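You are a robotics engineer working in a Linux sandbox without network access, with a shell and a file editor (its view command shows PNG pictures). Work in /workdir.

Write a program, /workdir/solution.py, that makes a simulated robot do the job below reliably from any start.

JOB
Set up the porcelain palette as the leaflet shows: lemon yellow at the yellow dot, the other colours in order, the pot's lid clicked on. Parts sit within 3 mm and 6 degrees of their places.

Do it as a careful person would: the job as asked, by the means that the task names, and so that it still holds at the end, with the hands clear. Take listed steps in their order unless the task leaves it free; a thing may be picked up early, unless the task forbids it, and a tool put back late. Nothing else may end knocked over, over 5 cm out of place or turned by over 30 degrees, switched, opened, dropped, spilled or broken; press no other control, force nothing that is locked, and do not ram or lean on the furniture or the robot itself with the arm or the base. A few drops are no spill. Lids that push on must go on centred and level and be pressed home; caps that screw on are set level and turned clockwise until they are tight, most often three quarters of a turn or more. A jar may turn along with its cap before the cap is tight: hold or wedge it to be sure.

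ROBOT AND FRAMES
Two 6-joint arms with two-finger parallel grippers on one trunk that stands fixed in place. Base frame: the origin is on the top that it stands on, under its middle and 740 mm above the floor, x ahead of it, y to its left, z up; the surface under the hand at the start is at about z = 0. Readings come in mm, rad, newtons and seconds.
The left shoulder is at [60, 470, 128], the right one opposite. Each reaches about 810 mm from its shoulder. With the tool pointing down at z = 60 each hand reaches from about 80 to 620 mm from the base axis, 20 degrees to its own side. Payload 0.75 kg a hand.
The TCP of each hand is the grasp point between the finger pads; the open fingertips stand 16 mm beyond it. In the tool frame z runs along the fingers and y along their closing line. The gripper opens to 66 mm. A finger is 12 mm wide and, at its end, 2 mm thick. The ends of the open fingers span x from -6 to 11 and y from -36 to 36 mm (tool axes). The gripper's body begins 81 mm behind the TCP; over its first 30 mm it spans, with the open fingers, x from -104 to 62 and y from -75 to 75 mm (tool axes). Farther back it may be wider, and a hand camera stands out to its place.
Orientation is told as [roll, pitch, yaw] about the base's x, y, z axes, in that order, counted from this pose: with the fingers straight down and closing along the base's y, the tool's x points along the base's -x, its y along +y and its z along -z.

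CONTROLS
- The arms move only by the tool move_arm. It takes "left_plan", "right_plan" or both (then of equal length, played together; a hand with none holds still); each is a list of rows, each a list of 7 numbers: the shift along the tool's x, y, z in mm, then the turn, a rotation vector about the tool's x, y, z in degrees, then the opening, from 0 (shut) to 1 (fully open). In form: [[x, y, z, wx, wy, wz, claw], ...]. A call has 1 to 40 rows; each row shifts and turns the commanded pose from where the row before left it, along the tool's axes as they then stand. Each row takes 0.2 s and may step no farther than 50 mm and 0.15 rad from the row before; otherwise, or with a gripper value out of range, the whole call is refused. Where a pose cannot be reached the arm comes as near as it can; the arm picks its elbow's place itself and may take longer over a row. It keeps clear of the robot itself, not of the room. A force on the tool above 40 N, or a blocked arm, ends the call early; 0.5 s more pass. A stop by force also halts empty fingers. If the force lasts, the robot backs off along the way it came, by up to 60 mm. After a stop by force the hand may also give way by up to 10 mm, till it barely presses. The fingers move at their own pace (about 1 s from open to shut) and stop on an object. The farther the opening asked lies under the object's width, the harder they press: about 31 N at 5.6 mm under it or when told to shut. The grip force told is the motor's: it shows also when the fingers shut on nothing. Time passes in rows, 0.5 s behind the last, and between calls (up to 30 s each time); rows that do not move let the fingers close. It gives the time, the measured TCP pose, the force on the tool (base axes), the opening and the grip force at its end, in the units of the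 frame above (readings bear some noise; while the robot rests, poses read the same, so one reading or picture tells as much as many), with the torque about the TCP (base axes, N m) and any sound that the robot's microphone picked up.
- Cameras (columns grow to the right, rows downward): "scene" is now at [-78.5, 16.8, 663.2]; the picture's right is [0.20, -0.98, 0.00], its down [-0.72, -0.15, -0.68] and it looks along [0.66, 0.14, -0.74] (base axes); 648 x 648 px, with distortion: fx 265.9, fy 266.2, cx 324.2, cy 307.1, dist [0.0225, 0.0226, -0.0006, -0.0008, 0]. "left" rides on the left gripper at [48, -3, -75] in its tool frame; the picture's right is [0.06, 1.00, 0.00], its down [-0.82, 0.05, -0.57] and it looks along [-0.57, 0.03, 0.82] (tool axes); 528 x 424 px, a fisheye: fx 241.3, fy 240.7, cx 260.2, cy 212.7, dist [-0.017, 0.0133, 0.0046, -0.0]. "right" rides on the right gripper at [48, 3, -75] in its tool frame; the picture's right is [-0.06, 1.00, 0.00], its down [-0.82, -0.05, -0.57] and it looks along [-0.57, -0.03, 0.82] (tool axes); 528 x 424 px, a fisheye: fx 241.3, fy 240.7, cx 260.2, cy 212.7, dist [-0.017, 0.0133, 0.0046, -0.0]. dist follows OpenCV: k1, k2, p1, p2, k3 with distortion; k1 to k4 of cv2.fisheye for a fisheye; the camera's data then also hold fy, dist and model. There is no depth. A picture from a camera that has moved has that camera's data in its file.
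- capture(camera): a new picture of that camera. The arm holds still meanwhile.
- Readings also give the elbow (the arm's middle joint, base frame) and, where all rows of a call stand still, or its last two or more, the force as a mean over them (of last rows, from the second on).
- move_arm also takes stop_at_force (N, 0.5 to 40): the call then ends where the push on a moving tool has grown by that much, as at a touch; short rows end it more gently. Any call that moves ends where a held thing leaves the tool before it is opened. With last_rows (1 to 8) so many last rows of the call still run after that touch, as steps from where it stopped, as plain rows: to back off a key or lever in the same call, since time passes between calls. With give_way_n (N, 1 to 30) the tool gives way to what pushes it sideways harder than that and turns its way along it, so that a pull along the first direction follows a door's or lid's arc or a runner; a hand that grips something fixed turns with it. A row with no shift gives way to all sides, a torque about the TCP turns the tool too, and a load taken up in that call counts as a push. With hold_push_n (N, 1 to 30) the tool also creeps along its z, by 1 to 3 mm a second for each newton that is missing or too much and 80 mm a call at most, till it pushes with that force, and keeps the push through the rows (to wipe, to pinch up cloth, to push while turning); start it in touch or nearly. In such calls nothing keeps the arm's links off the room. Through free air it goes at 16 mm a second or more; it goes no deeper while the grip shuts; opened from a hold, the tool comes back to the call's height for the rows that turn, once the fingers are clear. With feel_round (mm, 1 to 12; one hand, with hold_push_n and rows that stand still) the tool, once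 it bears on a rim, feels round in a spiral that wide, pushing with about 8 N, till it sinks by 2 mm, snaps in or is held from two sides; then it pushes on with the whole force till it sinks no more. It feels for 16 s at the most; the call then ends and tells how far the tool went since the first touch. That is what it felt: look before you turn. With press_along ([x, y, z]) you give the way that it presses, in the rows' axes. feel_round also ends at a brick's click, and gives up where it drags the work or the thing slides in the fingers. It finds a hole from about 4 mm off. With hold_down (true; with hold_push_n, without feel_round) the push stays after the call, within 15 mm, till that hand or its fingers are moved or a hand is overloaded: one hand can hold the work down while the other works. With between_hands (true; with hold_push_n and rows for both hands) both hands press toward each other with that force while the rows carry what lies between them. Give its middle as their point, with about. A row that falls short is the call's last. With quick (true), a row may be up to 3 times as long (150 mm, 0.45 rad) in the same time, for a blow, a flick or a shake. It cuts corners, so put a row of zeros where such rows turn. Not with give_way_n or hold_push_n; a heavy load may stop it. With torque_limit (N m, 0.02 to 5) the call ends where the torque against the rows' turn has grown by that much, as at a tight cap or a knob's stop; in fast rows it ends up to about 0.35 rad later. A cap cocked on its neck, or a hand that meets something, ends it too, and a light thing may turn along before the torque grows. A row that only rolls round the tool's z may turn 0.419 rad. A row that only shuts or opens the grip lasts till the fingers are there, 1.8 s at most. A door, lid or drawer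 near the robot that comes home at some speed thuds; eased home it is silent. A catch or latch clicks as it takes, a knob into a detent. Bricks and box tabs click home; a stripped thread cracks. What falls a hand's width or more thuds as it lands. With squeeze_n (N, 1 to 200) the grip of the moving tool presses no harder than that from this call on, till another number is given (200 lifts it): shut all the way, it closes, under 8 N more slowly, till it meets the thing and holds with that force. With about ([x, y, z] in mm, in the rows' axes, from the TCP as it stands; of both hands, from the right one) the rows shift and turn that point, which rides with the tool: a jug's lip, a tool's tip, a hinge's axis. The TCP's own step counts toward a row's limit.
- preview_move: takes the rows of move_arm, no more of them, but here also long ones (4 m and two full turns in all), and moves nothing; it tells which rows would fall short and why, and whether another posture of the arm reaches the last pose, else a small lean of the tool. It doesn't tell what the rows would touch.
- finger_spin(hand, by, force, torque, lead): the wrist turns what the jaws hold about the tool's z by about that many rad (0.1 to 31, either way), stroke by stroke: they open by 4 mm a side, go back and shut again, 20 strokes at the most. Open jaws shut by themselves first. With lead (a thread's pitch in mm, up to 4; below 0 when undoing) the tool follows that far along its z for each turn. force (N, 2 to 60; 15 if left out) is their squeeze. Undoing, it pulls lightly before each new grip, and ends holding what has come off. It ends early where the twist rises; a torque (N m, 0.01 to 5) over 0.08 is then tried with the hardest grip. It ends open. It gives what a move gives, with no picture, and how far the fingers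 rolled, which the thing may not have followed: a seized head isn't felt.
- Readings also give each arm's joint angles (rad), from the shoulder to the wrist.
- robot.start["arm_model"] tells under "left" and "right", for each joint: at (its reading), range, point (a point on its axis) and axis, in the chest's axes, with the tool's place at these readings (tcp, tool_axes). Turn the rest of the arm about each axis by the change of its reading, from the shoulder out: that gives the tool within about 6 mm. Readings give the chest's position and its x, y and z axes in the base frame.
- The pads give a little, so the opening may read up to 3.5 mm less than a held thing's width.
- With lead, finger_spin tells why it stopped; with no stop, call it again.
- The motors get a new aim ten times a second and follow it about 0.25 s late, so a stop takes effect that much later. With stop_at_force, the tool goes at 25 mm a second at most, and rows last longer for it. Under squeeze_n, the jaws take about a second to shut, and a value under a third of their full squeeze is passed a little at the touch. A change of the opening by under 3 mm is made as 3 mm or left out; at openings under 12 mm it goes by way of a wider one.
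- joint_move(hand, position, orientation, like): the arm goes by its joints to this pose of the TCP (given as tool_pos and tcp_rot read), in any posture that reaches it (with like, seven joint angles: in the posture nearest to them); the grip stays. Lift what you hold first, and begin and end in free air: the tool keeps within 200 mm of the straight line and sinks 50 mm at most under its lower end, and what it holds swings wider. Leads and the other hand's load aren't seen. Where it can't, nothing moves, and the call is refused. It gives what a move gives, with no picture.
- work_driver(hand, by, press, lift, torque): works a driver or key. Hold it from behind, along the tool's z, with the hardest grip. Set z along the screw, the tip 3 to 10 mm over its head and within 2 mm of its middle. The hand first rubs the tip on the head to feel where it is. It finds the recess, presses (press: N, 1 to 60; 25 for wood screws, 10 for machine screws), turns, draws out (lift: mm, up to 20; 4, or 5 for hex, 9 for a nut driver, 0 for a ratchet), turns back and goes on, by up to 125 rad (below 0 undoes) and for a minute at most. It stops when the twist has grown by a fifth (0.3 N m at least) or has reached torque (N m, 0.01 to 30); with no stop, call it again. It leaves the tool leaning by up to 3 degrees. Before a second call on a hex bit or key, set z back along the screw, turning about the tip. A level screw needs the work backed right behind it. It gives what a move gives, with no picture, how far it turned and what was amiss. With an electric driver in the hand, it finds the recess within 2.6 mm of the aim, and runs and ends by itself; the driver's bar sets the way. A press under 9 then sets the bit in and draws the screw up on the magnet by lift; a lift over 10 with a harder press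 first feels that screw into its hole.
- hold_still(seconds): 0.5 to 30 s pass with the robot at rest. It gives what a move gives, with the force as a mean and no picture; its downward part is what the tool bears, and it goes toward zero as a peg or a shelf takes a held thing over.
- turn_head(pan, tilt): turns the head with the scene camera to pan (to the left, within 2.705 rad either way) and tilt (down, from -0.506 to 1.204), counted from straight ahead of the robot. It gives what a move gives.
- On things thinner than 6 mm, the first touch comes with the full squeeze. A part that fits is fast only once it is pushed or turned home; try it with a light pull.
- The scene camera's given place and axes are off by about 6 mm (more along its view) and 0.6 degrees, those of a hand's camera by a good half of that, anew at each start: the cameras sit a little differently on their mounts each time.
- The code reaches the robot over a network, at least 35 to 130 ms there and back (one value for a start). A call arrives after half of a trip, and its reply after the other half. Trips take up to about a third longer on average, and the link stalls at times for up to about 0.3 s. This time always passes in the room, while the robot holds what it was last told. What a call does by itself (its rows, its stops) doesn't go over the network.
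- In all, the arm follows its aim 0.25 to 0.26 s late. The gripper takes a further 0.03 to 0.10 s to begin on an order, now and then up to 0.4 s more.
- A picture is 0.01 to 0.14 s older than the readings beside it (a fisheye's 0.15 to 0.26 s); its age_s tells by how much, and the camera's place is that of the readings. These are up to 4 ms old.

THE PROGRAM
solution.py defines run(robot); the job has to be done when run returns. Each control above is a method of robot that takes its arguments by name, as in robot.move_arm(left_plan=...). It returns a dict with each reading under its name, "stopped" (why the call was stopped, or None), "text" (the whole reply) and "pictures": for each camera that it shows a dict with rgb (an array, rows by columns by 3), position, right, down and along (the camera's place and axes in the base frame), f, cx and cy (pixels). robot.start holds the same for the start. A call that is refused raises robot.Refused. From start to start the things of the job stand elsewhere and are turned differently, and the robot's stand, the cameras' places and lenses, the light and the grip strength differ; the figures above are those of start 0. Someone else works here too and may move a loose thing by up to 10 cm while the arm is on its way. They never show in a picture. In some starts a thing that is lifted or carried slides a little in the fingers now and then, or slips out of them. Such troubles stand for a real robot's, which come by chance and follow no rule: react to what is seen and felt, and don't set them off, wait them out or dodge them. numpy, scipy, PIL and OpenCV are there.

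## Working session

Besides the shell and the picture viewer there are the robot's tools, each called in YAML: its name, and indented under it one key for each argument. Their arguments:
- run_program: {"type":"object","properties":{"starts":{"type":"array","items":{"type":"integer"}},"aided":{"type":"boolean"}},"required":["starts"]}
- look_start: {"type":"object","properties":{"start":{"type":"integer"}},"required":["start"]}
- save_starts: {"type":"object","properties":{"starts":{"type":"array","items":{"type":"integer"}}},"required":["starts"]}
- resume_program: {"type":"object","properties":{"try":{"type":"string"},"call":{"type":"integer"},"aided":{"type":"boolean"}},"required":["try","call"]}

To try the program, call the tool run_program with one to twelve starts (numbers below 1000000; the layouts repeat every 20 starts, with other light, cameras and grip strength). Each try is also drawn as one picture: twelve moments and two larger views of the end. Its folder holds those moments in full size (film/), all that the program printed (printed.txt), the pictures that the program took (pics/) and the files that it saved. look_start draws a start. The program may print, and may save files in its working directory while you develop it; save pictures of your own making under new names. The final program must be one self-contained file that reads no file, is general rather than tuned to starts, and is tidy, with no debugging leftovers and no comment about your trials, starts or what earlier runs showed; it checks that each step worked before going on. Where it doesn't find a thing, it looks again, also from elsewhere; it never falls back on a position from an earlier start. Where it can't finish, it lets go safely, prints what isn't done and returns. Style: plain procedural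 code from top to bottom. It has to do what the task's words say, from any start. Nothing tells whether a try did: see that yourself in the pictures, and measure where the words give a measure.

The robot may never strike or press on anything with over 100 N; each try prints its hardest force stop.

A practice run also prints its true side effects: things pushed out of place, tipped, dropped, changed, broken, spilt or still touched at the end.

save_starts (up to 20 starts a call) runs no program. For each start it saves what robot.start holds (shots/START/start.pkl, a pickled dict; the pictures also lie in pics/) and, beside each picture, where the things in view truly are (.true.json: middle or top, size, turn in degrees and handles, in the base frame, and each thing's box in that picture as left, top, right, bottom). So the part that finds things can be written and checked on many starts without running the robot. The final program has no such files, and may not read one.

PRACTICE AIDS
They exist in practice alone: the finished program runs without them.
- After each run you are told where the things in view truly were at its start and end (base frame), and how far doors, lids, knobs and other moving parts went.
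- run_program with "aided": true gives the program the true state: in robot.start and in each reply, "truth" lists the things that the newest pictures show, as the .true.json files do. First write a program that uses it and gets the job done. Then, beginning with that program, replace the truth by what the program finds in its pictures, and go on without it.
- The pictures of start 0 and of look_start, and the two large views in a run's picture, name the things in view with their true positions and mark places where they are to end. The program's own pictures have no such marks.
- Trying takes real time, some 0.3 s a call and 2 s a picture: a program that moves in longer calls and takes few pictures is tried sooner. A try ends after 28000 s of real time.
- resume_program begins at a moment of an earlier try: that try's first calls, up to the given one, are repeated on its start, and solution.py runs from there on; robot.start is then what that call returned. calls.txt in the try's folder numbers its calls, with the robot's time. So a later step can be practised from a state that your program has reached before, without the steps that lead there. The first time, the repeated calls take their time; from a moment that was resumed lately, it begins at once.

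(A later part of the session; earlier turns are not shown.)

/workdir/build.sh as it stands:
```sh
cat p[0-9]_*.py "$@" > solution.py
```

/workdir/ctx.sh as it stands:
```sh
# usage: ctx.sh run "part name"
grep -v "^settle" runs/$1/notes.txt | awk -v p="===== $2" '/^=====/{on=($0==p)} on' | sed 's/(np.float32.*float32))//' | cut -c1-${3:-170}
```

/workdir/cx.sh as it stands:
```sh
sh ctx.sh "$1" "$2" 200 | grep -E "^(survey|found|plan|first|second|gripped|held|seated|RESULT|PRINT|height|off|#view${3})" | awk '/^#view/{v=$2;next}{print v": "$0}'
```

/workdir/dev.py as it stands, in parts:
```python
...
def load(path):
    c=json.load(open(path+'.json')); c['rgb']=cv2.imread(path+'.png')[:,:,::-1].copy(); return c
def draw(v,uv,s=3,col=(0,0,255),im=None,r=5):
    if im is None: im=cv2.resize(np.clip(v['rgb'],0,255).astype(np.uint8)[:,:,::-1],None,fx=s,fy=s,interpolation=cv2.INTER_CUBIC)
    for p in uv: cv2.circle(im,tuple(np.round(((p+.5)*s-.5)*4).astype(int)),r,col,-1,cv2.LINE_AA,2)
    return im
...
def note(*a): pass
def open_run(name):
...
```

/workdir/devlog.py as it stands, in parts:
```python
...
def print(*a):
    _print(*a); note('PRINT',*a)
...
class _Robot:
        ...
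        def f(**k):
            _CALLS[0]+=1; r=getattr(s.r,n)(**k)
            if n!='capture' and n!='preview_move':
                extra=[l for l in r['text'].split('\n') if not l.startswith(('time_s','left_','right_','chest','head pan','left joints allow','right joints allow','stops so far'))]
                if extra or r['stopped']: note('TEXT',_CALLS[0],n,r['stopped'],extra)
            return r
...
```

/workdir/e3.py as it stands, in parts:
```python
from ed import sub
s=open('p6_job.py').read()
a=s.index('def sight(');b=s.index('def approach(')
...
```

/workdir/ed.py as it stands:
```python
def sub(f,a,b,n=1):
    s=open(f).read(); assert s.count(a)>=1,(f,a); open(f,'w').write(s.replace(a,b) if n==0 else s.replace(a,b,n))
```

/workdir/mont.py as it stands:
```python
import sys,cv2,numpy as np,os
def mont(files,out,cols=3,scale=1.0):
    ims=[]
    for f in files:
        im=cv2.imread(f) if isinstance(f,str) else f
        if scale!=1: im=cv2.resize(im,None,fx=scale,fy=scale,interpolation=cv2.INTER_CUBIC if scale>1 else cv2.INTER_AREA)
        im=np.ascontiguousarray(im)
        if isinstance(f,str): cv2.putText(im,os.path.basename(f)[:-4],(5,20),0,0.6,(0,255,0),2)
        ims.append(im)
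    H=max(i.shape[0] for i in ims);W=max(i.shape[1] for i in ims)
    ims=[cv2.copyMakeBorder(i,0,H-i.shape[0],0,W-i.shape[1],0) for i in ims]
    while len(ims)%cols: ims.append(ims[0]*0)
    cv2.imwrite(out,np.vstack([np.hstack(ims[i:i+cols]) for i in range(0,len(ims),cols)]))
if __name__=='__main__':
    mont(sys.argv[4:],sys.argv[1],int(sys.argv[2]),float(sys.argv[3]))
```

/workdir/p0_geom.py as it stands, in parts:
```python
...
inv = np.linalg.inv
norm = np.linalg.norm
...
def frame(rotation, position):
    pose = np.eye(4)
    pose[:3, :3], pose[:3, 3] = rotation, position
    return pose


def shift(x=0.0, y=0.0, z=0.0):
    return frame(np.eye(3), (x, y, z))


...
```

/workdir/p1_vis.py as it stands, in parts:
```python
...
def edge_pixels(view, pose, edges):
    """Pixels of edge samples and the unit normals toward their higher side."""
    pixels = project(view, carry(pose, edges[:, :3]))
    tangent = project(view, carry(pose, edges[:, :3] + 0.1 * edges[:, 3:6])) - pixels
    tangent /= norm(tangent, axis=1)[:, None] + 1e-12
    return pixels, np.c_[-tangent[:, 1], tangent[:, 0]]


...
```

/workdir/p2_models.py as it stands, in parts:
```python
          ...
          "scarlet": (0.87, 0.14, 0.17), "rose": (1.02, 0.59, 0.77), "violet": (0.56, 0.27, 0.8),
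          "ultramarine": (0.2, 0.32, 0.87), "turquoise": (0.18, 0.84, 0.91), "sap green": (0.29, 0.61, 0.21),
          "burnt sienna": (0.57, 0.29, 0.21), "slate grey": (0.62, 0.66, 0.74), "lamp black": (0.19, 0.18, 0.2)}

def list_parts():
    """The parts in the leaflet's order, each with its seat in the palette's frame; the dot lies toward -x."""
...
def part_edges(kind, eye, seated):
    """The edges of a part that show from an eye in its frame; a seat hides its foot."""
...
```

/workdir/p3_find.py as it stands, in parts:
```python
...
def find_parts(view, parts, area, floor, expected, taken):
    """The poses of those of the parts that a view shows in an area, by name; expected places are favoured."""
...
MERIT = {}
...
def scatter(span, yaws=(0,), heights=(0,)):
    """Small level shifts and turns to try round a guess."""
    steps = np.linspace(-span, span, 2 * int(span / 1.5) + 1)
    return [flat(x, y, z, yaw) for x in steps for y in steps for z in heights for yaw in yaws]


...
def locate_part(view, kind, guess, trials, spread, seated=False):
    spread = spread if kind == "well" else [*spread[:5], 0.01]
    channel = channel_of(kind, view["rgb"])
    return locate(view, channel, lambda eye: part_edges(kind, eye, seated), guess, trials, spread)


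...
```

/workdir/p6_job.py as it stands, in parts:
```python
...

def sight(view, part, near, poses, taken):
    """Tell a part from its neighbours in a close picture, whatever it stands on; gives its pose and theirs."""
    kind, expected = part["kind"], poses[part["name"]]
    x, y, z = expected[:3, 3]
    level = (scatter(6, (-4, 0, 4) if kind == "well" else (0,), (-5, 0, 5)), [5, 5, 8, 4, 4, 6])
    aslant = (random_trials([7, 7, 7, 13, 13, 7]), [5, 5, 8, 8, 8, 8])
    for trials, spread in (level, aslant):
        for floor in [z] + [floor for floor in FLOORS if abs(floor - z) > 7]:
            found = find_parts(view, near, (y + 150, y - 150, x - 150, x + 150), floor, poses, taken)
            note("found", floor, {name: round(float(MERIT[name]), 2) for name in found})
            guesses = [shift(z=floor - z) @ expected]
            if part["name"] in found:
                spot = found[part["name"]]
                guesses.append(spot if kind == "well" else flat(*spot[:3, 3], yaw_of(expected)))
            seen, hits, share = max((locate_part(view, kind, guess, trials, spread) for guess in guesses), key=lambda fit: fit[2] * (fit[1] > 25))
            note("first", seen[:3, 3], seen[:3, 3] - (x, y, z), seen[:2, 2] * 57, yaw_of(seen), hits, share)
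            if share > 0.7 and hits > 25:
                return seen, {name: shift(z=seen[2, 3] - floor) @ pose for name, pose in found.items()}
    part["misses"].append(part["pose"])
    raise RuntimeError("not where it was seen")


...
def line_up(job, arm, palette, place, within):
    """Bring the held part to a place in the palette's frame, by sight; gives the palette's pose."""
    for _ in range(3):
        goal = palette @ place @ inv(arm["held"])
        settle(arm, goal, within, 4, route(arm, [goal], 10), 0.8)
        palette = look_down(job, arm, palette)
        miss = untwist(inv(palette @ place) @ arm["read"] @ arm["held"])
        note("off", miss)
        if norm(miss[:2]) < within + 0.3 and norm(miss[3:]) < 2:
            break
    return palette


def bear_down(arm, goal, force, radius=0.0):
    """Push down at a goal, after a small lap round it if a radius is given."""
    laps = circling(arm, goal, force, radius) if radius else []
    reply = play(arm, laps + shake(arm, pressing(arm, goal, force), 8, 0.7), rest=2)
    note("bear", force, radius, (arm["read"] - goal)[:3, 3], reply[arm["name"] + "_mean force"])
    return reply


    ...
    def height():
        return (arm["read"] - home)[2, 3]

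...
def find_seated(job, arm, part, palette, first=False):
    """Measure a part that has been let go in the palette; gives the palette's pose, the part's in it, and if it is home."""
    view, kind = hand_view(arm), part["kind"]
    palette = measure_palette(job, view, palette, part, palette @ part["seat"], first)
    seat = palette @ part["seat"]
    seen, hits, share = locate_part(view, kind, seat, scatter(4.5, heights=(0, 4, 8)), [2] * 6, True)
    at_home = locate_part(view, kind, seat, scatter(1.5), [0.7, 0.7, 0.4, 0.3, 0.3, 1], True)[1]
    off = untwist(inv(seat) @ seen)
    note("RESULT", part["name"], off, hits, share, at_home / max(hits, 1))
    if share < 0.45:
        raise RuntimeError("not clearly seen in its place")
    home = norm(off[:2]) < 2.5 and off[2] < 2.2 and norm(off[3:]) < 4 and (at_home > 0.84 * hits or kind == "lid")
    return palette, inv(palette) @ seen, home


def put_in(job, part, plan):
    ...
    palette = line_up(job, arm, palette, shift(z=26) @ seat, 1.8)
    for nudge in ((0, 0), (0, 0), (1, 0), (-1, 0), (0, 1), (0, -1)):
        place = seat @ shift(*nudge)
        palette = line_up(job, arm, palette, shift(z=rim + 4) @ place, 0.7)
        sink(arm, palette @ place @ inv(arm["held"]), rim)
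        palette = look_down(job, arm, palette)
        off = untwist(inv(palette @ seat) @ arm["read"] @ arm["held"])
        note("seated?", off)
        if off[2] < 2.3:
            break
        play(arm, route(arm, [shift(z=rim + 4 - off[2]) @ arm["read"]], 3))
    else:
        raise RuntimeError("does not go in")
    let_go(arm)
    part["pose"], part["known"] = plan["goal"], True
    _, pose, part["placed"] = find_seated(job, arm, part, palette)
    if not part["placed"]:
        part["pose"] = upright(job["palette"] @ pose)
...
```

```bash
cd /workdir && cat > t43.py <<'EOF'
import pickle,glob,numpy as np
from numpy.linalg import norm
np.set_printoptions(precision=1,suppress=True,linewidth=200)
import sys
R=[]
for d in sorted(sum([glob.glob(f'runs/{a}*') for a in sys.argv[1:]],[])):
    L=[l[1] for l in pickle.load(open(d+'/log.pkl','rb')) if l[0]=='note'];H=[]
    for k,n in enumerate(L):
        if n[0]=='=====': name=n[1]
        if n[0]=='height': H.append(round(float(n[1]),1))
        if n[0]=='seated?':
            nxt=[m for m in L[k+1:] if m[0] in('RESULT','seated?','PRINT')][:2]
            res='again' if nxt[0][0]!='RESULT' else 'BAD' if len(nxt)>1 and nxt[1][0]=='PRINT' and 'sit' in nxt[1][1] and name in nxt[1][1] else 'ok'
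            o=n[1];R.append((H[-1],o[2],norm(o[3:5]),res))
            if res!='ok' or H[-1]>1.3 or o[2]+.44*norm(o[3:5])>2.5: print(d[5:],name,H,o,res)
            H=[]
a=np.array([r[:3] for r in R if r[3]=='ok']);print(len(R),len(a),np.percentile(a,[0,5,25,50,75,95,100],axis=0).T)
EOF
python3 t43.py 026
```

```text
026_start5 burnt sienna [4.3, 1.9, 1.6] [-0.8  0.2  1.8 -0.2  0.1  0.2] ok
026_start5 cup 1 [3.8, 2.1, 1.9] [ 0.6 -1.3  3.  -0.4  0.1  0.5] again
026_start5 cup 1 [3.6, 2.7, 2.0] [ 0.7 -0.8  2.7 -0.4 -0.1 -0.1] again
026_start5 cup 1 [6.1, 2.4, 1.9] [ 0.5 -0.7  2.4 -0.4 -0.1 -0.1] again
026_start5 cup 1 [4.9, 3.4, 2.6, 0.8, 0.7] [-0.3 -2.1  2.  -3.4 -0.4 -0.1] ok
026_start6 burnt sienna [5.4, 2.0, 1.7] [-0.6  0.2  2.2  0.3  0.   0.4] ok
026_start6 cup 4 [5.5, 5.0, 4.6, 2.3, 2.0] [ 1.8  3.7 -0.3 -4.6 -0.   0.1] ok
026_start7 sap green [4.5, 1.5, 0.8] [ 1.7  0.3  0.5 -0.   0.3 -0.2] BAD
026_start7 cup 4 [3.1, 2.3, 2.3] [-0.1 -0.4  2.1 -4.4  0.7 -0.1] BAD
026_start8 ultramarine [4.5, 1.5, 1.2] [ 0.7 -0.7  2.4  1.3  0.8 -0.8] again
026_start8 ultramarine [4.4, 2.5, 2.3] [ 1.2 -0.8  2.5  0.2 -0.1 -0.2] again
026_start8 ultramarine [4.3, 3.3, 3.0, 1.8, 1.4] [ 1.2 -0.3  1.5  0.3 -0.1 -0.3] ok
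026_start8 cup 4 [4.6, 4.1, 2.8, 3.0] [ 0.1 -2.   1.6 -0.3  8.3  0.1] BAD
026_start8 cup 4 [3.3, 2.5, 2.4] [-0.3 -0.5  1.2 -7.1  4.7 -0.2] BAD
81 72 [[-2.  -1.3 -0.2  0.2  0.5  1.3  2. ]
 [-1.9 -1.6 -0.1  0.2  0.6  1.5  2.2]
 [ 0.   0.   0.1  0.2  0.4  1.3  4.6]]
```

```bash
cd /workdir && cat > t44.py <<'EOF'
from dev import *
L,view=open_run('026_start8');ims=[]
P=[p for p in list_parts() if p['name'] in('turquoise','slate grey','sap green','pot')]
for i in(108,109,112):
    v=view(i);f=find_parts(v,P,(450,150,147,447),4.5,{},[]);uv=[]
    for n,p in f.items():
        k=[q for q in P if q['name']==n][0]['kind'];uv.append(edge_pixels(v,inv(v['pose'])@p,part_edges(k,(inv(p)@v['pose'])[:3,3],False))[0])
        print(i,n,p[:2,3],MERIT[n],locate_part(v,k,p,scatter(3),[3]*6)[1:])
    ims.append(draw(v,np.vstack(uv),1,r=3))
mont(ims,'v/a.png',3)
EOF
python3 t44.py
```

```text
108 turquoise [297. 302.] 0.9951277682621901 (103, 0.9196428571428571)
108 sap green [209. 384.] 0.9937946954491317 (89, 0.967391304347826)
108 slate grey [213. 350.] 0.5908725271619455 (42, 0.37168141592920356)
108 pot [377. 384.] 0.5133192261642642 (62, 1.0)
109 turquoise [295. 302.] 1.0980867703109627 (100, 0.8928571428571429)
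109 slate grey [299. 336.] 0.5848116289519211 (27, 0.24107142857142858)
112 turquoise [297. 300.] 1.1192399193117095 (100, 0.8928571428571429)
112 slate grey [305. 260.] 0.5552060776801238 (46, 0.3709677419354839)
```

View /workdir/v/a.png

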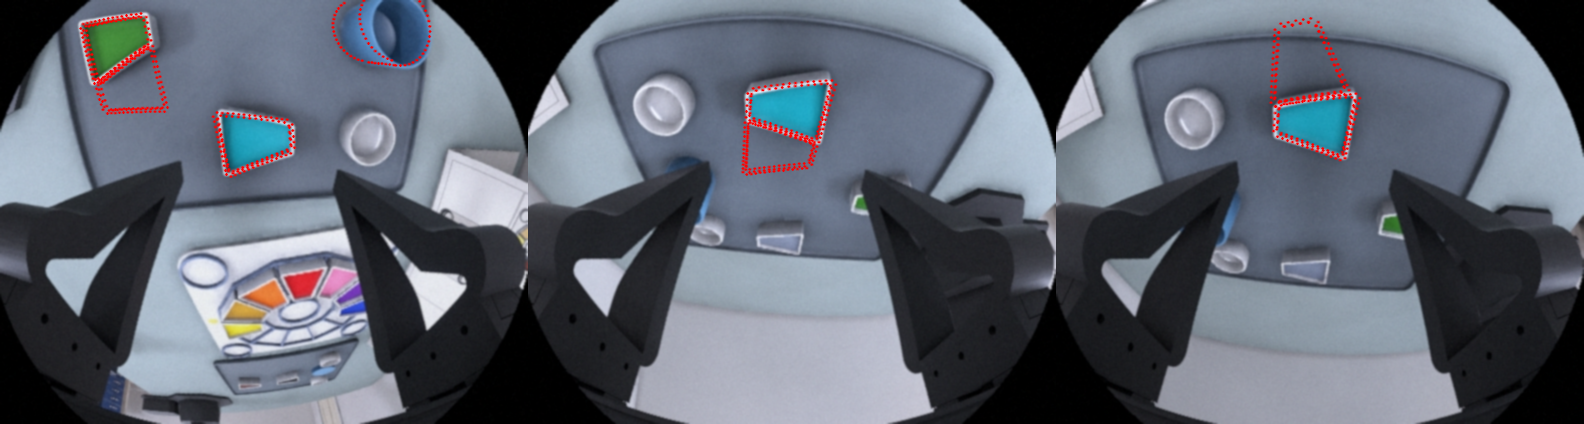

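```bash
cd /workdir && cat > e4.py <<'EOF'
from ed import sub
f='p6_job.py'
sub(f,'''                return seen, {name: shift(z=seen[2, 3] - floor) @ pose for name, pose in found.items()}
''','''                return seen, confirmed(view, near, found, seen[2, 3] - floor)
''')
sub(f,'''def sight(''','''def confirmed(view, parts, found, rise):
    """Those of the roughly found parts whose edges really show, with their poses."""
    fits = {part["name"]: locate_part(view, part["kind"], shift(z=rise) @ found[part["name"]], scatter(3), [3] * 6)
            for part in parts if part["name"] in found}
    return {name: pose for name, (pose, hits, share) in fits.items() if share > 0.6 and hits > 25}


def sight(''')
sub(f,'''    for _ in range(3):
        before = height()
        bear_down(arm, frame(home[:3, :3], arm["read"][:3, 3] - (0, 0, np.clip(before, 0, 1.5))), 7)
        note("height", height())
        if before - height() < 0.7:
            break
''','''    for force, radius in ((7, 0), (7, 0), (4, 2), (7, 0)):
        bear_down(arm, frame(home[:3, :3], arm["read"][:3, 3] - (0, 0, np.clip(height(), 0, 1.5))), force, radius)
        note("height", height())
        if height() < 1.3:
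            break
''')
sub(f,'''        if off[2] < 2.3:
''','''        if off[2] + 25 * np.radians(norm(off[3:5])) < 3.2:
''')
sub(f,'''    seen, hits, share = locate_part(view, kind, seat, scatter(4.5, heights=(0, 4, 8)), [2] * 6, True)
    at_home = locate_part(view, kind, seat, scatter(1.5), [0.7, 0.7, 0.4, 0.3, 0.3, 1], True)[1]
''','''    at_home = locate_part(view, kind, seat, scatter(1.5), [0.7, 0.7, 0.4, 0.3, 0.3, 1], True)
    anywhere = locate_part(view, kind, seat, scatter(4.5, heights=(0, 4, 8)), [2] * 6, True)
    seen, hits, share = max(at_home, anywhere, key=lambda fit: fit[1])
''')
sub(f,'at_home / max(hits, 1)','at_home[1] / max(anywhere[1], 1)')
sub(f,'(at_home > 0.84 * hits','(at_home[1] > 0.84 * hits')
EOF
python3 e4.py; sh cx.sh 026_start5 rose | head -30; sh cx.sh 026_start6 orange | head -20; sh cx.sh 026_start8 violet | head; for s in 5 6 7 8; do sh ctx.sh 026_start$s lid | grep -E "^(bear|RESULT|seated|TEXT)" | tail -8; done
```

```text
45: survey [349.1 -18.5] -3.26  14 14 1.11
45: plan left 2.42 True [  0. -10.   0.]
46: found 4.22 {'turquoise': 1.25, 'rose': 1.06, 'slate grey': 0.4}
46: first [220.4 183.8   5.5] [-0.6  5.4  1.3] [-0.5  0.5] -85.88 103 0.92
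46: plan left 1.42 True [  0. -10.   0.]
47: second [220.8 186.    5.9] [-0.4  0.6] -85.67 95 0.85 24.16
47: gripped 49.10 32.60
48: held [-0.8 -0.1  0.   0.1  0.3  0.2] [31, 63] 0.77 49.10
48: PRINT rose: stopped in row 12 (left hand): the held thing left the tool; the commanded pose is now the measured one
49: survey [349.1 -18.5] -3.26  14 14 0.54
49: plan left 2.71 True [  0. -10.   0.]
50: found 4.16 {'rose': 0.68}
50: first [381.7  28.3   9. ] [-10.4   1.1   4.8] [0.9 0.1] -33.60 108 0.96
50: plan left 4.22 True [  0. -10.   0.]
51: second [381.5  29.3   8.9] [0.6 1.2] -33.60 100 0.89 4.52
51: gripped 49.10 32.80
52: held [-0.3 -0.5  1.  -0.1  0.3  1.1] [42, 49] 0.61 49.10
53: held [-0.9 -0.3  1.2 -0.2  0.4  0.1] [45, 48] 0.56 49.10
54: held [-0.   0.2 -0.2  0.4  0.2  0.3] [43, 46] 0.54 49.10
54: off [-0.4 -1.2 -1.2  0.1  0.2 -0.3]
55: held [-0.3 -0.1  0.4 -0.   0.2  0. ] [51, 54] 0.64 49.10
55: off [ 0.  -1.  -1.3 -0.1 -0.1  0. ]
55: height 1.81
55: height 1.11
56: held [ 0.4  0.2 -0.3  0.3  0.3 -0.1] [45, 52] 0.56 49.10
56: seated? [-1.5 -0.   1.  -0.  -0.  -0.1]
57: RESULT rose [-1.2 -0.3  0.1  0.1  0.3  0.1] 84 0.75 1.01
28: survey [354.4  82.2] 4.28  16 16 1.06
28: plan left 4.60 False [  0.   0. -90.]
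29: found 6.82 {'sap green': 1.04, 'orange': 1.02, 'slate grey': 0.84}
29: first [221.5 449.7   4.8] [ 0.4 -2.1 -2.1] [-0.5  3.1] -84.96 102 0.94
29: plan left 4.85 False [  7.9   7.9 -89.8]
30: found 4.77 {'orange': 1.11, 'slate grey': 0.97, 'sap green': 0.77}
30: first [224.4 450.3   4.3] [ 2.8  0.6 -0.4] [-2.5  3.2] -84.64 114 0.95
30: plan left 0.86 False [  7.9   7.9 -89.8]
31: second [224.7 445.5   5.9] [-2.2  2.5] -88.26 14 0.12 30.00
31: PRINT orange: not clearly seen
32: survey [354.4  82.2] 4.28  16 16 1.05
32: plan left 5.66 False [ 15.7  15.7 -89. ]
33: found 4.33 {'orange': 0.96, 'slate grey': 0.79, 'sap green': 0.65}
33: first [203.8 424.6   5. ] [-2.6 -1.7  0.7] [-0.2  2.5] -84.35 124 1.00
33: plan left 5.16 False [ 15.7  15.7 -89. ]
34: second [205.1 428.4   5.2] [-0.9  4.2] -83.68 108 0.87 13.75
34: gripped 37.80 32.70
35: held [-0.1  1.2  0.9 -0.1 -0.2 -1.4] [25, 71] 0.91 37.80
36: survey [354.3  82.2] 4.28  16 16 1.03
36: plan left 1.07 True [ 0. 10.  0.]
69: survey [351.1  69.2] 1.44  13 13 1.26
69: plan right 5.00 False [  -0.   -0. -180.]
70: found 5.41 {'ultramarine': 1.14, 'violet': 0.98, 'burnt sienna': 0.63, 'lamp black': 0.58}
70: first [ 251.1 -158.5    2.8] [ 4.6 -4.  -2.6] [-0.9  2.2] -88.33 106 0.95
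70: plan right 4.00 False [  -0.   -0. -180.]
71: second [ 249.  -162.7    6.7] [-1.1  1. ] -87.08 11 0.10 30.00
71: PRINT violet: not clearly seen
72: survey [350.9  69.2] 1.45  13 13 1.06
72: plan right 5.28 False [0. 0. 0.]
73: found 2.83 {'burnt sienna': 1.12, 'ultramarine': 1.04, 'violet': 1.02, 'lamp black': 0.65}
seated? [-1.9 -0.2  1.   0.1 -1.5 -0.1]
RESULT lid [-0.2 -0.1  0.1  0.8 -0.3 -0. ] 40 0.77 0.97
RESULT lid [-0.  -0.1 -1.1  0.2  0.2  0. ] 50 0.96 1.02
bear 5 0.00 [-0.  -0.3  0.2] [6.22, 10.46, 4.6]
bear 11 0.00 [-0.4 -1.  -0.2] [5.37, 8.54, 9.49]
TEXT 780 move_arm None ['heard: snap']
bear 17 0.00 [-0.5 -1.4 -0.9] [1.64, 2.37, 11.32]
RESULT lid [-0.1 -0.4 -2.   0.2  0.   0. ] 50 0.96 1.00
bear 7 0.00 [ 0.1 -0.2  0.3] [2.49, 3.64, 5.92]
seated? [-1.8  0.2  0.6  0.   0.1 -0. ]
RESULT lid [-0.2 -0.5  0.   0.8 -0.3  0. ] 41 0.79 1.00
RESULT lid [-0.1 -0.9 -1.2 -0.6  0.5  0. ] 52 1.00 0.98
bear 5 0.00 [-0.7  0.4  1.5] [5.76, -7.52, 9.33]
TEXT 826 move_arm None ['heard: snap']
bear 11 0.00 [-0.8  1.   0.3] [0.78, -1.11, 11.35]
RESULT lid [ 0.4 -0.6 -2.1  0.2  0.5  0. ] 47 0.90 0.98
bear 7 0.00 [-0.3 -0.3  0.4] [2.35, 4.95, 5.87]
seated? [-2.  -0.6  0.6 -0.   0.1 -0.1]
RESULT lid [ 0.1 -0.8  0.   0.9 -0.3  0. ] 44 0.85 0.98
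RESULT lid [ 0.4 -1.2 -0.9  0.7  0.  -0. ] 45 0.87 0.98
bear 5 0.00 [ 0.2 -0.5 -0.3] [7.68, -10.48, 7.53]
TEXT 831 move_arm None ['heard: snap']
bear 11 0.00 [-0.3  0.6 -1.4] [4.61, -6.65, 10.08]
RESULT lid [ 0.2 -0.8 -2.1  0.4  0.2  0. ] 45 0.87 1.00
RESULT lid [-0.3 -0.7 -0.2  1.5 -0.8 -0. ] 42 0.81 0.95
RESULT lid [-0.3 -0.3 -0.9 -0.7  0.7 -0. ] 44 0.85 1.02
bear 5 0.00 [0.7 0.4 2.6] [2.34, -2.49, 9.5]
bear 11 0.00 [0.6 0.7 2.5] [-0.37, 0.58, 11.94]
bear 17 0.00 [0.4 0.9 2.3] [-4.22, 4.94, 16.09]
TEXT 925 move_arm None ['heard: snap']
bear 22 0.00 [0.2 1.1 1.4] [2.82, -3.04, 24.35]
RESULT lid [-0.3  0.2 -1.7 -0.4  0.3  0. ] 43 0.83 1.02
```

```bash
cd /workdir && sh build.sh devlog.py && python3 -c "import solution"
```

```text
(no output)
```

run_program:
  starts: [9,10,11,12,13,14]

```text
start 9: the program ran to its end; ended at 1550 s after 810 calls; force stops 0; side effects: none; picture: runs/027_start9/film.png
truly, at the start (base frame, mm): porcelain palette middle [333.0, 65.0, 7.0], turned -91.0 degrees; lemon yellow paint well middle [326.0, 383.0, 14.0], turned -103.0 degrees; ochre paint well middle [242.0, -307.0, 14.0], turned -90.0 degrees; orange paint well middle [250.0, 476.0, 14.0], turned -93.0 degrees; scarlet paint well middle [330.0, -307.0, 14.0], turned 85.0 degrees; rose paint well middle [228.0, 314.0, 14.0], turned -98.0 degrees; violet paint well middle [242.0, -143.0, 14.0], turned -85.0 degrees; ultramarine paint well middle [330.0, -143.0, 14.0], turned 85.0 degrees; turquoise paint well middle [315.0, 302.0, 14.0], turned 82.0 degrees; sap green paint well middle [239.0, 395.0, 14.0], turned 87.0 degrees; burnt sienna paint well middle [242.0, -225.0, 14.0], turned 85.0 degrees; slate grey paint well middle [338.0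, 464.0, 14.0], turned 82.0 degrees; lamp black paint well middle [330.0, -225.0, 14.0], turned -85.0 degrees; small mixing cup middle [425.0, 452.0, 14.0], turned -98.0 degrees; small mixing cup middle [402.0, 290.0, 14.0], turned -98.0 degrees; small mixing cup middle [418.0, -143.0, 14.0], turned -90.0 degrees
truly, at the end (base frame, mm): porcelain palette middle [332.0, 65.0, 7.0], turned -91.0 degrees; lemon yellow paint well middle [257.0, 66.0, 18.0], turned 89.0 degrees; ochre paint well middle [268.0, 103.0, 18.0], turned 59.0 degrees; orange paint well middle [295.0, 131.0, 18.0], turned 29.0 degrees; scarlet paint well middle [333.0, 141.0, 18.0], turned -1.0 degrees; rose paint well middle [371.0, 130.0, 18.0], turned -31.0 degrees; violet paint well middle [398.0, 101.0, 18.0], turned -61.0 degrees; ultramarine paint well middle [407.0, 64.0, 18.0], turned -91.0 degrees; turquoise paint well middle [397.0, 26.0, 18.0], turned -121.0 degrees; sap green paint well middle [369.0, -1.0, 18.0], turned -151.0 degrees; burnt sienna paint well middle [331.0, -10.0, 18.0], turned 180.0 degrees; slate grey paint well middle [294.0, 1.0, 18.0], turned 150.0 degrees; lamp black paint well middle [267.0, 27.0, 18.0], turned 119.0 degrees; small mixing cup middle [434.0, 165.0, 18.0], turned 83.0 degrees; small mixing cup middle [232.0, 167.0, 18.0], turned -5.0 degrees; small mixing cup middle [230.0, -35.0, 18.0], turned -96.0 degrees
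cup 2: does not sit in its place
The palette is set up.

start 10: the program ran to its end; ended at 1773 s after 873 calls; force stops 0; side effects: none; picture: runs/027_start10/film.png
truly, at the start (base frame, mm): porcelain palette middle [329.0, 92.0, 7.0], turned -92.0 degrees; lemon yellow paint well middle [335.0, 399.0, 14.0], turned -97.0 degrees; ochre paint well middle [241.0, -302.0, 14.0], turned -88.0 degrees; orange paint well middle [250.0, 484.0, 14.0], turned -87.0 degrees; scarlet paint well middle [329.0, -300.0, 14.0], turned 87.0 degrees; rose paint well middle [245.0, 320.0, 14.0], turned -92.0 degrees; violet paint well middle [237.0, -138.0, 14.0], turned -83.0 degrees; ultramarine paint well middle [325.0, -136.0, 14.0], turned 87.0 degrees; turquoise paint well middle [333.0, 317.0, 14.0], turned 88.0 degrees; sap green paint well middle [247.0, 402.0, 14.0], turned 93.0 degrees; burnt sienna paint well middle [239.0, -220.0, 14.0], turned 87.0 degrees; slate grey paint well middle [338.0, 481.0, 14.0], turned 88.0 degrees; lamp black paint well middle [327.0, -218.0, 14.0], turned -83.0 degrees; small mixing cup middle [426.0, 478.0, 14.0], turned -92.0 degrees; small mixing cup middle [421.0, 314.0, 14.0], turned -92.0 degrees; small mixing cup middle [413.0, -133.0, 14.0], turned -88.0 degrees
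truly, at the end (base frame, mm): porcelain palette middle [329.0, 92.0, 7.0], turned -92.0 degrees; lemon yellow paint well middle [254.0, 94.0, 18.0], turned 88.0 degrees; ochre paint well middle [265.0, 132.0, 18.0], turned 58.0 degrees; orange paint well middle [293.0, 158.0, 18.0], turned 28.0 degrees; scarlet paint well middle [331.0, 167.0, 18.0], turned -2.0 degrees; rose paint well middle [368.0, 156.0, 18.0], turned -32.0 degrees; violet paint well middle [395.0, 127.0, 18.0], turned -62.0 degrees; ultramarine paint well middle [404.0, 89.0, 18.0], turned -91.0 degrees; turquoise paint well middle [393.0, 52.0, 18.0], turned -121.0 degrees; sap green paint well middle [364.0, 26.0, 18.0], turned -151.0 degrees; burnt sienna paint well middle [326.0, 16.0, 18.0], turned 178.0 degrees; slate grey paint well middle [290.0, 28.0, 18.0], turned 149.0 degrees; lamp black paint well middle [263.0, 57.0, 18.0], turned 118.0 degrees; small mixing cup middle [432.0, 190.0, 18.0], turned 76.0 degrees; small mixing cup middle [232.0, 196.0, 18.0], turned -10.0 degrees; small mixing cup middle [224.0, -6.0, 18.0], turned -89.0 degrees
ochre: does not go in
violet: stopped in row 5 (left hand): the held thing left the tool; the commanded pose is now the measured one
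The palette is set up.

start 11: the program ran to its end; ended at 1459 s after 755 calls; force stops 0; side effects: none; picture: runs/027_start11/film.png
truly, at the start (base frame, mm): porcelain palette middle [328.0, 35.0, 7.0], turned -96.0 degrees; lemon yellow paint well middle [313.0, 337.0, 14.0], turned -95.0 degrees; ochre paint well middle [242.0, -357.0, 14.0], turned -90.0 degrees; orange paint well middle [226.0, 419.0, 14.0], turned -85.0 degrees; scarlet paint well middle [330.0, -357.0, 14.0], turned 85.0 degrees; rose paint well middle [225.0, 255.0, 14.0], turned -90.0 degrees; violet paint well middle [242.0, -193.0, 14.0], turned -85.0 degrees; ultramarine paint well middle [330.0, -193.0, 14.0], turned 85.0 degrees; turquoise paint well middle [313.0, 255.0, 14.0], turned 90.0 degrees; sap green paint well middle [225.0, 337.0, 14.0], turned 95.0 degrees; burnt sienna paint well middle [242.0, -275.0, 14.0], turned 85.0 degrees; slate grey paint well middle [314.0, 419.0, 14.0], turned 90.0 degrees; lamp black paint well middle [330.0, -275.0, 14.0], turned -85.0 degrees; small mixing cup middle [402.0, 418.0, 14.0], turned -90.0 degrees; small mixing cup middle [401.0, 254.0, 14.0], turned -90.0 degrees; small mixing cup middle [418.0, -193.0, 14.0], turned -90.0 degrees
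truly, at the end (base frame, mm): porcelain palette middle [327.0, 34.0, 7.0], turned -96.0 degrees; lemon yellow paint well middle [253.0, 42.0, 18.0], turned 84.0 degrees; ochre paint well middle [267.0, 78.0, 18.0], turned 54.0 degrees; orange paint well middle [297.0, 103.0, 18.0], turned 24.0 degrees; scarlet paint well middle [335.0, 109.0, 18.0], turned -6.0 degrees; rose paint well middle [372.0, 95.0, 18.0], turned -36.0 degrees; violet paint well middle [396.0, 64.0, 18.0], turned -67.0 degrees; ultramarine paint well middle [401.0, 26.0, 18.0], turned -96.0 degrees; turquoise paint well middle [388.0, -10.0, 18.0], turned -126.0 degrees; sap green paint well middle [357.0, -35.0, 18.0], turned -156.0 degrees; burnt sienna paint well middle [319.0, -40.0, 18.0], turned 174.0 degrees; slate grey paint well middle [283.0, -26.0, 18.0], turned 144.0 degrees; lamp black paint well middle [259.0, 3.0, 18.0], turned 114.0 degrees; small mixing cup middle [237.0, 146.0, 18.0], turned -6.0 degrees; small mixing cup middle [439.0, 124.0, 18.0], turned 84.0 degrees; small mixing cup middle [216.0, -55.0, 18.0], turned -93.0 degrees
The palette is set up.

start 12: the program ran to its end; ended at 1494 s after 771 calls; force stops 0; side effects: none; picture: runs/027_start12/film.png
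truly, at the start (base frame, mm): porcelain palette middle [338.0, -16.0, 7.0], turned -93.0 degrees; lemon yellow paint well middle [329.0, 305.0, 14.0], turned -87.0 degrees; ochre paint well middle [246.0, -411.0, 14.0], turned -87.0 degrees; orange paint well middle [230.0, 374.0, 14.0], turned -77.0 degrees; scarlet paint well middle [334.0, -406.0, 14.0], turned 88.0 degrees; rose paint well middle [252.0, 212.0, 14.0], turned -82.0 degrees; violet paint well middle [237.0, -247.0, 14.0], turned -82.0 degrees; ultramarine paint well middle [325.0, -242.0, 14.0], turned 88.0 degrees; turquoise paint well middle [340.0, 223.0, 14.0], turned 98.0 degrees; sap green paint well middle [241.0, 293.0, 14.0], turned 103.0 degrees; burnt sienna paint well middle [241.0, -329.0, 14.0], turned 88.0 degrees; slate grey paint well middle [317.0, 386.0, 14.0], turned 98.0 degrees; lamp black paint well middle [329.0, -324.0, 14.0], turned -82.0 degrees; small mixing cup middle [405.0, 398.0, 14.0], turned -82.0 degrees; small mixing cup middle [427.0, 235.0, 14.0], turned -82.0 degrees; small mixing cup middle [413.0, -237.0, 14.0], turned -87.0 degrees
truly, at the end (base frame, mm): porcelain palette middle [338.0, -16.0, 7.0], turned -93.0 degrees; lemon yellow paint well middle [262.0, -11.0, 18.0], turned 87.0 degrees; ochre paint well middle [275.0, 25.0, 18.0], turned 56.0 degrees; orange paint well middle [303.0, 51.0, 18.0], turned 27.0 degrees; scarlet paint well middle [342.0, 58.0, 18.0], turned -3.0 degrees; rose paint well middle [379.0, 46.0, 18.0], turned -33.0 degrees; violet paint well middle [405.0, 18.0, 18.0], turned -63.0 degrees; ultramarine paint well middle [412.0, -21.0, 18.0], turned -93.0 degrees; turquoise paint well middle [400.0, -58.0, 18.0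], turned -123.0 degrees; sap green paint well middle [372.0, -83.0, 18.0], turned -153.0 degrees; burnt sienna paint well middle [333.0, -91.0, 18.0], turned 177.0 degrees; slate grey paint well middle [297.0, -79.0, 18.0], turned 147.0 degrees; lamp black paint well middle [271.0, -50.0, 18.0], turned 117.0 degrees; small mixing cup middle [243.0, 90.0, 18.0], turned -87.0 degrees; small mixing cup middle [444.0, 80.0, 18.0], turned 6.0 degrees; small mixing cup middle [231.0, -112.0, 18.0], turned -94.0 degrees
lemon yellow: not clearly seen
The palette is set up.

start 13: the program ran to its end; ended at 1578 s after 796 calls; force stops 0; side effects: none; picture: runs/027_start13/film.png
truly, at the start (base frame, mm): porcelain palette middle [334.0, 14.0, 7.0], turned -92.0 degrees; lemon yellow paint well middle [313.0, 326.0, 14.0], turned -93.0 degrees; ochre paint well middle [242.0, -357.0, 14.0], turned -90.0 degrees; orange paint well middle [221.0, 404.0, 14.0], turned -83.0 degrees; scarlet paint well middle [330.0, -357.0, 14.0], turned 85.0 degrees; rose paint well middle [228.0, 240.0, 14.0], turned -88.0 degrees; violet paint well middle [242.0, -193.0, 14.0], turned -85.0 degrees; ultramarine paint well middle [330.0, -193.0, 14.0], turned 85.0 degrees; turquoise paint well middle [316.0, 244.0, 14.0], turned 92.0 degrees; sap green paint well middle [225.0, 322.0, 14.0], turned 97.0 degrees; burnt sienna paint well middle [242.0, -275.0, 14.0], turned 85.0 degrees; slate grey paint well middle [309.0, 408.0, 14.0], turned 92.0 degrees; lamp black paint well middle [330.0, -275.0, 14.0], turned -85.0 degrees; small mixing cup middle [397.0, 411.0, 14.0], turned -88.0 degrees; small mixing cup middle [404.0, 247.0, 14.0], turned -88.0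 degrees; small mixing cup middle [418.0, -193.0, 14.0], turned -90.0 degrees
truly, at the end (base frame, mm): porcelain palette middle [333.0, 14.0, 7.0], turned -92.0 degrees; lemon yellow paint well middle [258.0, 16.0, 18.0], turned 88.0 degrees; ochre paint well middle [269.0, 53.0, 18.0], turned 58.0 degrees; orange paint well middle [298.0, 80.0, 18.0], turned 28.0 degrees; scarlet paint well middle [335.0, 89.0, 18.0], turned -2.0 degrees; rose paint well middle [373.0, 77.0, 18.0], turned -32.0 degrees; violet paint well middle [400.0, 50.0, 18.0], turned -62.0 degrees; ultramarine paint well middle [409.0, 11.0, 18.0], turned -92.0 degrees; turquoise paint well middle [397.0, -27.0, 18.0], turned -122.0 degrees; sap green paint well middle [369.0, -53.0, 18.0], turned -152.0 degrees; burnt sienna paint well middle [331.0, -61.0, 18.0], turned 178.0 degrees; slate grey paint well middle [294.0, -50.0, 18.0], turned 149.0 degrees; lamp black paint well middle [268.0, -22.0, 18.0], turned 118.0 degrees; small mixing cup middle [235.0, 118.0, 18.0], turned 2.0 degrees; small mixing cup middle [437.0, 111.0, 18.0], turned 2.0 degrees; small mixing cup middle [229.0, -85.0, 18.0], turned -93.0 degrees
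The palette is set up.

start 14: the program ran to its end; ended at 1617 s after 867 calls; force stops 0; side effects: none; picture: runs/027_start14/film.png
truly, at the start (base frame, mm): porcelain palette middle [330.0, 74.0, 7.0], turned -88.0 degrees; lemon yellow paint well middle [315.0, 383.0, 14.0], turned -101.0 degrees; ochre paint well middle [242.0, -307.0, 14.0], turned -90.0 degrees; orange paint well middle [236.0, 474.0, 14.0], turned -91.0 degrees; scarlet paint well middle [330.0, -307.0, 14.0], turned 85.0 degrees; rose paint well middle [219.0, 311.0, 14.0], turned -96.0 degrees; violet paint well middle [242.0, -143.0, 14.0], turned -85.0 degrees; ultramarine paint well middle [330.0, -143.0, 14.0], turned 85.0 degrees; turquoise paint well middle [306.0, 302.0, 14.0], turned 84.0 degrees; sap green paint well middle [228.0, 393.0, 14.0], turned 89.0 degrees; burnt sienna paint well middle [242.0, -225.0, 14.0], turned 85.0 degrees; slate grey paint well middle [324.0, 465.0, 14.0], turned 84.0 degrees; lamp black paint well middle [330.0, -225.0, 14.0], turned -85.0 degrees; small mixing cup middle [411.0, 455.0, 14.0], turned -96.0 degrees; small mixing cup middle [394.0, 292.0, 14.0], turned -96.0 degrees; small mixing cup middle [418.0, -143.0, 14.0], turned -90.0 degrees
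truly, at the end (base frame, mm): porcelain palette middle [330.0, 74.0, 7.0], turned -88.0 degrees; lemon yellow paint well middle [254.0, 71.0, 18.0], turned 93.0 degrees; ochre paint well middle [263.0, 109.0, 18.0], turned 62.0 degrees; orange paint well middle [290.0, 138.0, 18.0], turned 32.0 degrees; scarlet paint well middle [326.0, 149.0, 18.0], turned 2.0 degrees; rose paint well middle [364.0, 141.0, 18.0], turned -28.0 degrees; violet paint well middle [393.0, 114.0, 18.0], turned -58.0 degrees; ultramarine paint well middle [404.0, 77.0, 18.0], turned -87.0 degrees; turquoise paint well middle [396.0, 40.0, 18.0], turned -118.0 degrees; sap green paint well middle [369.0, 10.0, 18.0], turned -148.0 degrees; burnt sienna paint well middle [332.0, -2.0, 18.0], turned -178.0 degrees; slate grey paint well middle [295.0, 7.0, 18.0], turned 152.0 degrees; lamp black paint well middle [266.0, 33.0, 18.0], turned 122.0 degrees; small mixing cup middle [426.0, 179.0, 18.0], turned -97.0 degrees; small mixing cup middle [224.0, 171.0, 18.0], turned -97.0 degrees; small mixing cup middle [435.0, -24.0, 18.0], turned -22.0 degrees
scarlet: stopped in row 6 (right hand): the held thing left the tool; the commanded pose is now the measured one
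lid: has slid too far in the fingers
The palette is set up.
```

```bash
cd /workdir && cat > sm.sh <<'EOF'
for d in runs/$1*; do echo "== $d"; awk '/^=====/{if(n>1)printf "%s:%d ",p,n; p=$2$3;n=0} /^seated\?/{n++} END{if(n>1)printf "%s:%d",p,n; print ""}' $d/notes.txt
grep -c "heard: snap" $d/notes.txt; grep "^TEXT" $d/notes.txt | grep -v "heard: snap" | cut -c1-170 | head -5;  grep RESULT $d/notes.txt | awk '$NF<0.9 || $(NF-1)<0.65'; grep "^RESULT" $d/notes.txt | tail -1; grep "^bear" $d/notes.txt | tail -1; done
EOF
sh sm.sh 027; python3 t43.py 027
```

```text
== runs/027_start10
ochre:7 
1
TEXT 377 move_arm stopped in row 5 (left hand): the held thing left the tool; the commanded pose is now the measured one ['stopped in row 5 (left hand): the held thing le
RESULT violet [-0.7 -0.4  0.5  0.5  1.2 -0.1] 91 0.81 0.89
RESULT burnt sienna [0.1 0.7 0.1 0.7 1.4 0.1] 105 0.94 0.89
RESULT cup 3 [-0.3 -0.6 -0.7 -1.7  0.6  0. ] 77 0.89 0.88
RESULT pot [-0.8 -0.  -2.4 -0.6  0.6 -0. ] 59 0.92 0.88
RESULT lid [-0.1 -0.7 -1.8  0.2  0.4  0. ] 42 0.81 0.98
bear 17 0.00 [-1.5  1.  -1. ] [1.97, -2.97, 14.78]
== runs/027_start11

1
RESULT lid [-0.5  0.1 -0.5 -0.   0.  -0. ] 42 0.81 1.00
bear 17 0.00 [-0.6  1.  -1.5] [5.21, -8.61, 17.7]
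== runs/027_start12

1
RESULT lid [ 0.3  0.6 -0.5  0.   0.  -0. ] 43 0.83 1.00
bear 11 0.00 [-1.  -0.7 -0.3] [5.34, 8.27, 12.45]
== runs/027_start13
cup2:3 
1
RESULT lid [-0.1 -0.9 -2.3 -0.   0.2 -0. ] 49 0.94 0.96
bear 22 0.00 [-1.3 -1.7 -2.4] [5.12, 9.67, 20.14]
== runs/027_start14
lid:3
1
TEXT 174 move_arm stopped in row 6 (right hand): the held thing left the tool; the commanded pose is now the measured one ['stopped in row 6 (right hand): the held thing 
RESULT lid [-0.5 -0.6 -2.5  0.2 -0.1  0. ] 47 0.90 0.98
bear 17 0.00 [-0.9  0.9 -2.2] [3.62, -5.59, 14.96]
== runs/027_start9
cup2:2 
1
RESULT cup 2 [ 1.1  0.6  2.9 -0.  -1.3  0. ] 80 0.92 0.88
RESULT lid [-0.   0.5 -2.  -0.1 -0.1  0. ] 44 0.85 0.98
bear 17 0.00 [-0.8  2.1 -1.3] [1.81, -2.24, 17.02]
027_start10 ochre [6.1, 6.2, 6.0, 5.6, 5.6, 5.5, 5.5, 5.5] [ 1.9 -0.9  5.7  1.1 -0.8  0.1] again
027_start10 ochre [5.3, 5.2, 5.4, 5.2, 5.2, 5.2, 5.2, 5.2] [ 1.1 -1.2  4.9 -0.1  0.1 -0. ] again
027_start10 ochre [5.1, 5.1, 4.9, 4.9, 5.0, 4.9, 4.9, 4.9] [ 2.  -1.3  5.  -0.2  0.3 -0.1] again
027_start10 ochre [4.7, 4.9, 4.9, 4.7, 4.7, 4.6, 4.6, 4.6] [-1.2 -1.1  4.6 -0.1  0.2  0.1] again
027_start10 ochre [4.9, 4.9, 4.9, 5.0, 4.9, 4.9, 5.1, 5.1] [ 1.6 -0.8  4.9 -0.3  0.1 -0.1] again
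027_start10 ochre [4.9, 4.8, 4.8, 4.8, 4.8, 4.8, 4.8, 4.8] [-0.3 -1.3  4.7 -0.2  0.1 -0. ] again
027_start10 rose [3.5, 3.1, 2.3, 2.3, 2.5, 2.2] [-1.8 -0.   2.4 -0.  -0.1  0.4] ok
027_start10 ultramarine [5.2, 3.7, 2.0, 1.9, 1.9, 1.8, 1.8] [ 0.9  0.2  1.8  0.2 -0.2 -0. ] ok
027_start10 cup 2 [3.1, 1.9, 1.6, 1.5, 1.5] [-0.4 -0.8  1.9 -0.   0.  -0.2] ok
027_start13 rose [3.6, 1.9, 1.4, 1.4, 1.4, 1.4] [-0.4  0.1  1.2  0.1 -0.1  0. ] ok
027_start13 violet [1.9, 1.8, 1.9, 2.0, 2.0] [-1.6  0.2  1.7 -0.2 -0.   0. ] ok
027_start13 cup 2 [3.9, 4.0, 4.0, 3.7, 3.7, 3.7, 3.6, 3.6] [ 1.8 -2.4  4.8 -0.3 -0.4 -0.2] again
027_start13 cup 2 [4.4, 4.5, 4.5, 4.5, 4.4, 4.4, 4.3, 4.3] [ 0.9 -2.   4.8 -0.2  0.1 -0.2] again
027_start13 cup 2 [4.0, 4.1, 4.2, 4.1, 4.1, 4.0, 4.0, 4.0] [-0.3  0.   2.1  0.4  0.7  0.4] ok
027_start14 lid [5.9, 3.5, 3.0, 0.7] [ 2.1 -3.9  1.7  1.8  3.9 -0. ] again
027_start14 lid [8.5, 8.1, 7.8, 7.9, 7.5, 6.0, 5.6, 5.3] [ -2.6   0.5   5.4  -6.2 -11.2  -0.8] again
027_start9 burnt sienna [6.1, 2.8, 2.7, 2.8, 3.2, 2.8] [ 0.1  0.5  2.4 -0.1 -0.   0.5] ok
027_start9 cup 2 [2.3, 1.2] [ 0.7  0.2  2.2  0.4 -0.2  0.1] BAD
119 108 [[-1.8 -0.8  0.   0.4  0.9  1.5  4. ]
 [-2.5 -1.   0.1  0.5  1.   1.8  2.4]
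 [ 0.   0.1  0.1  0.2  0.3  1.   3.4]]
```

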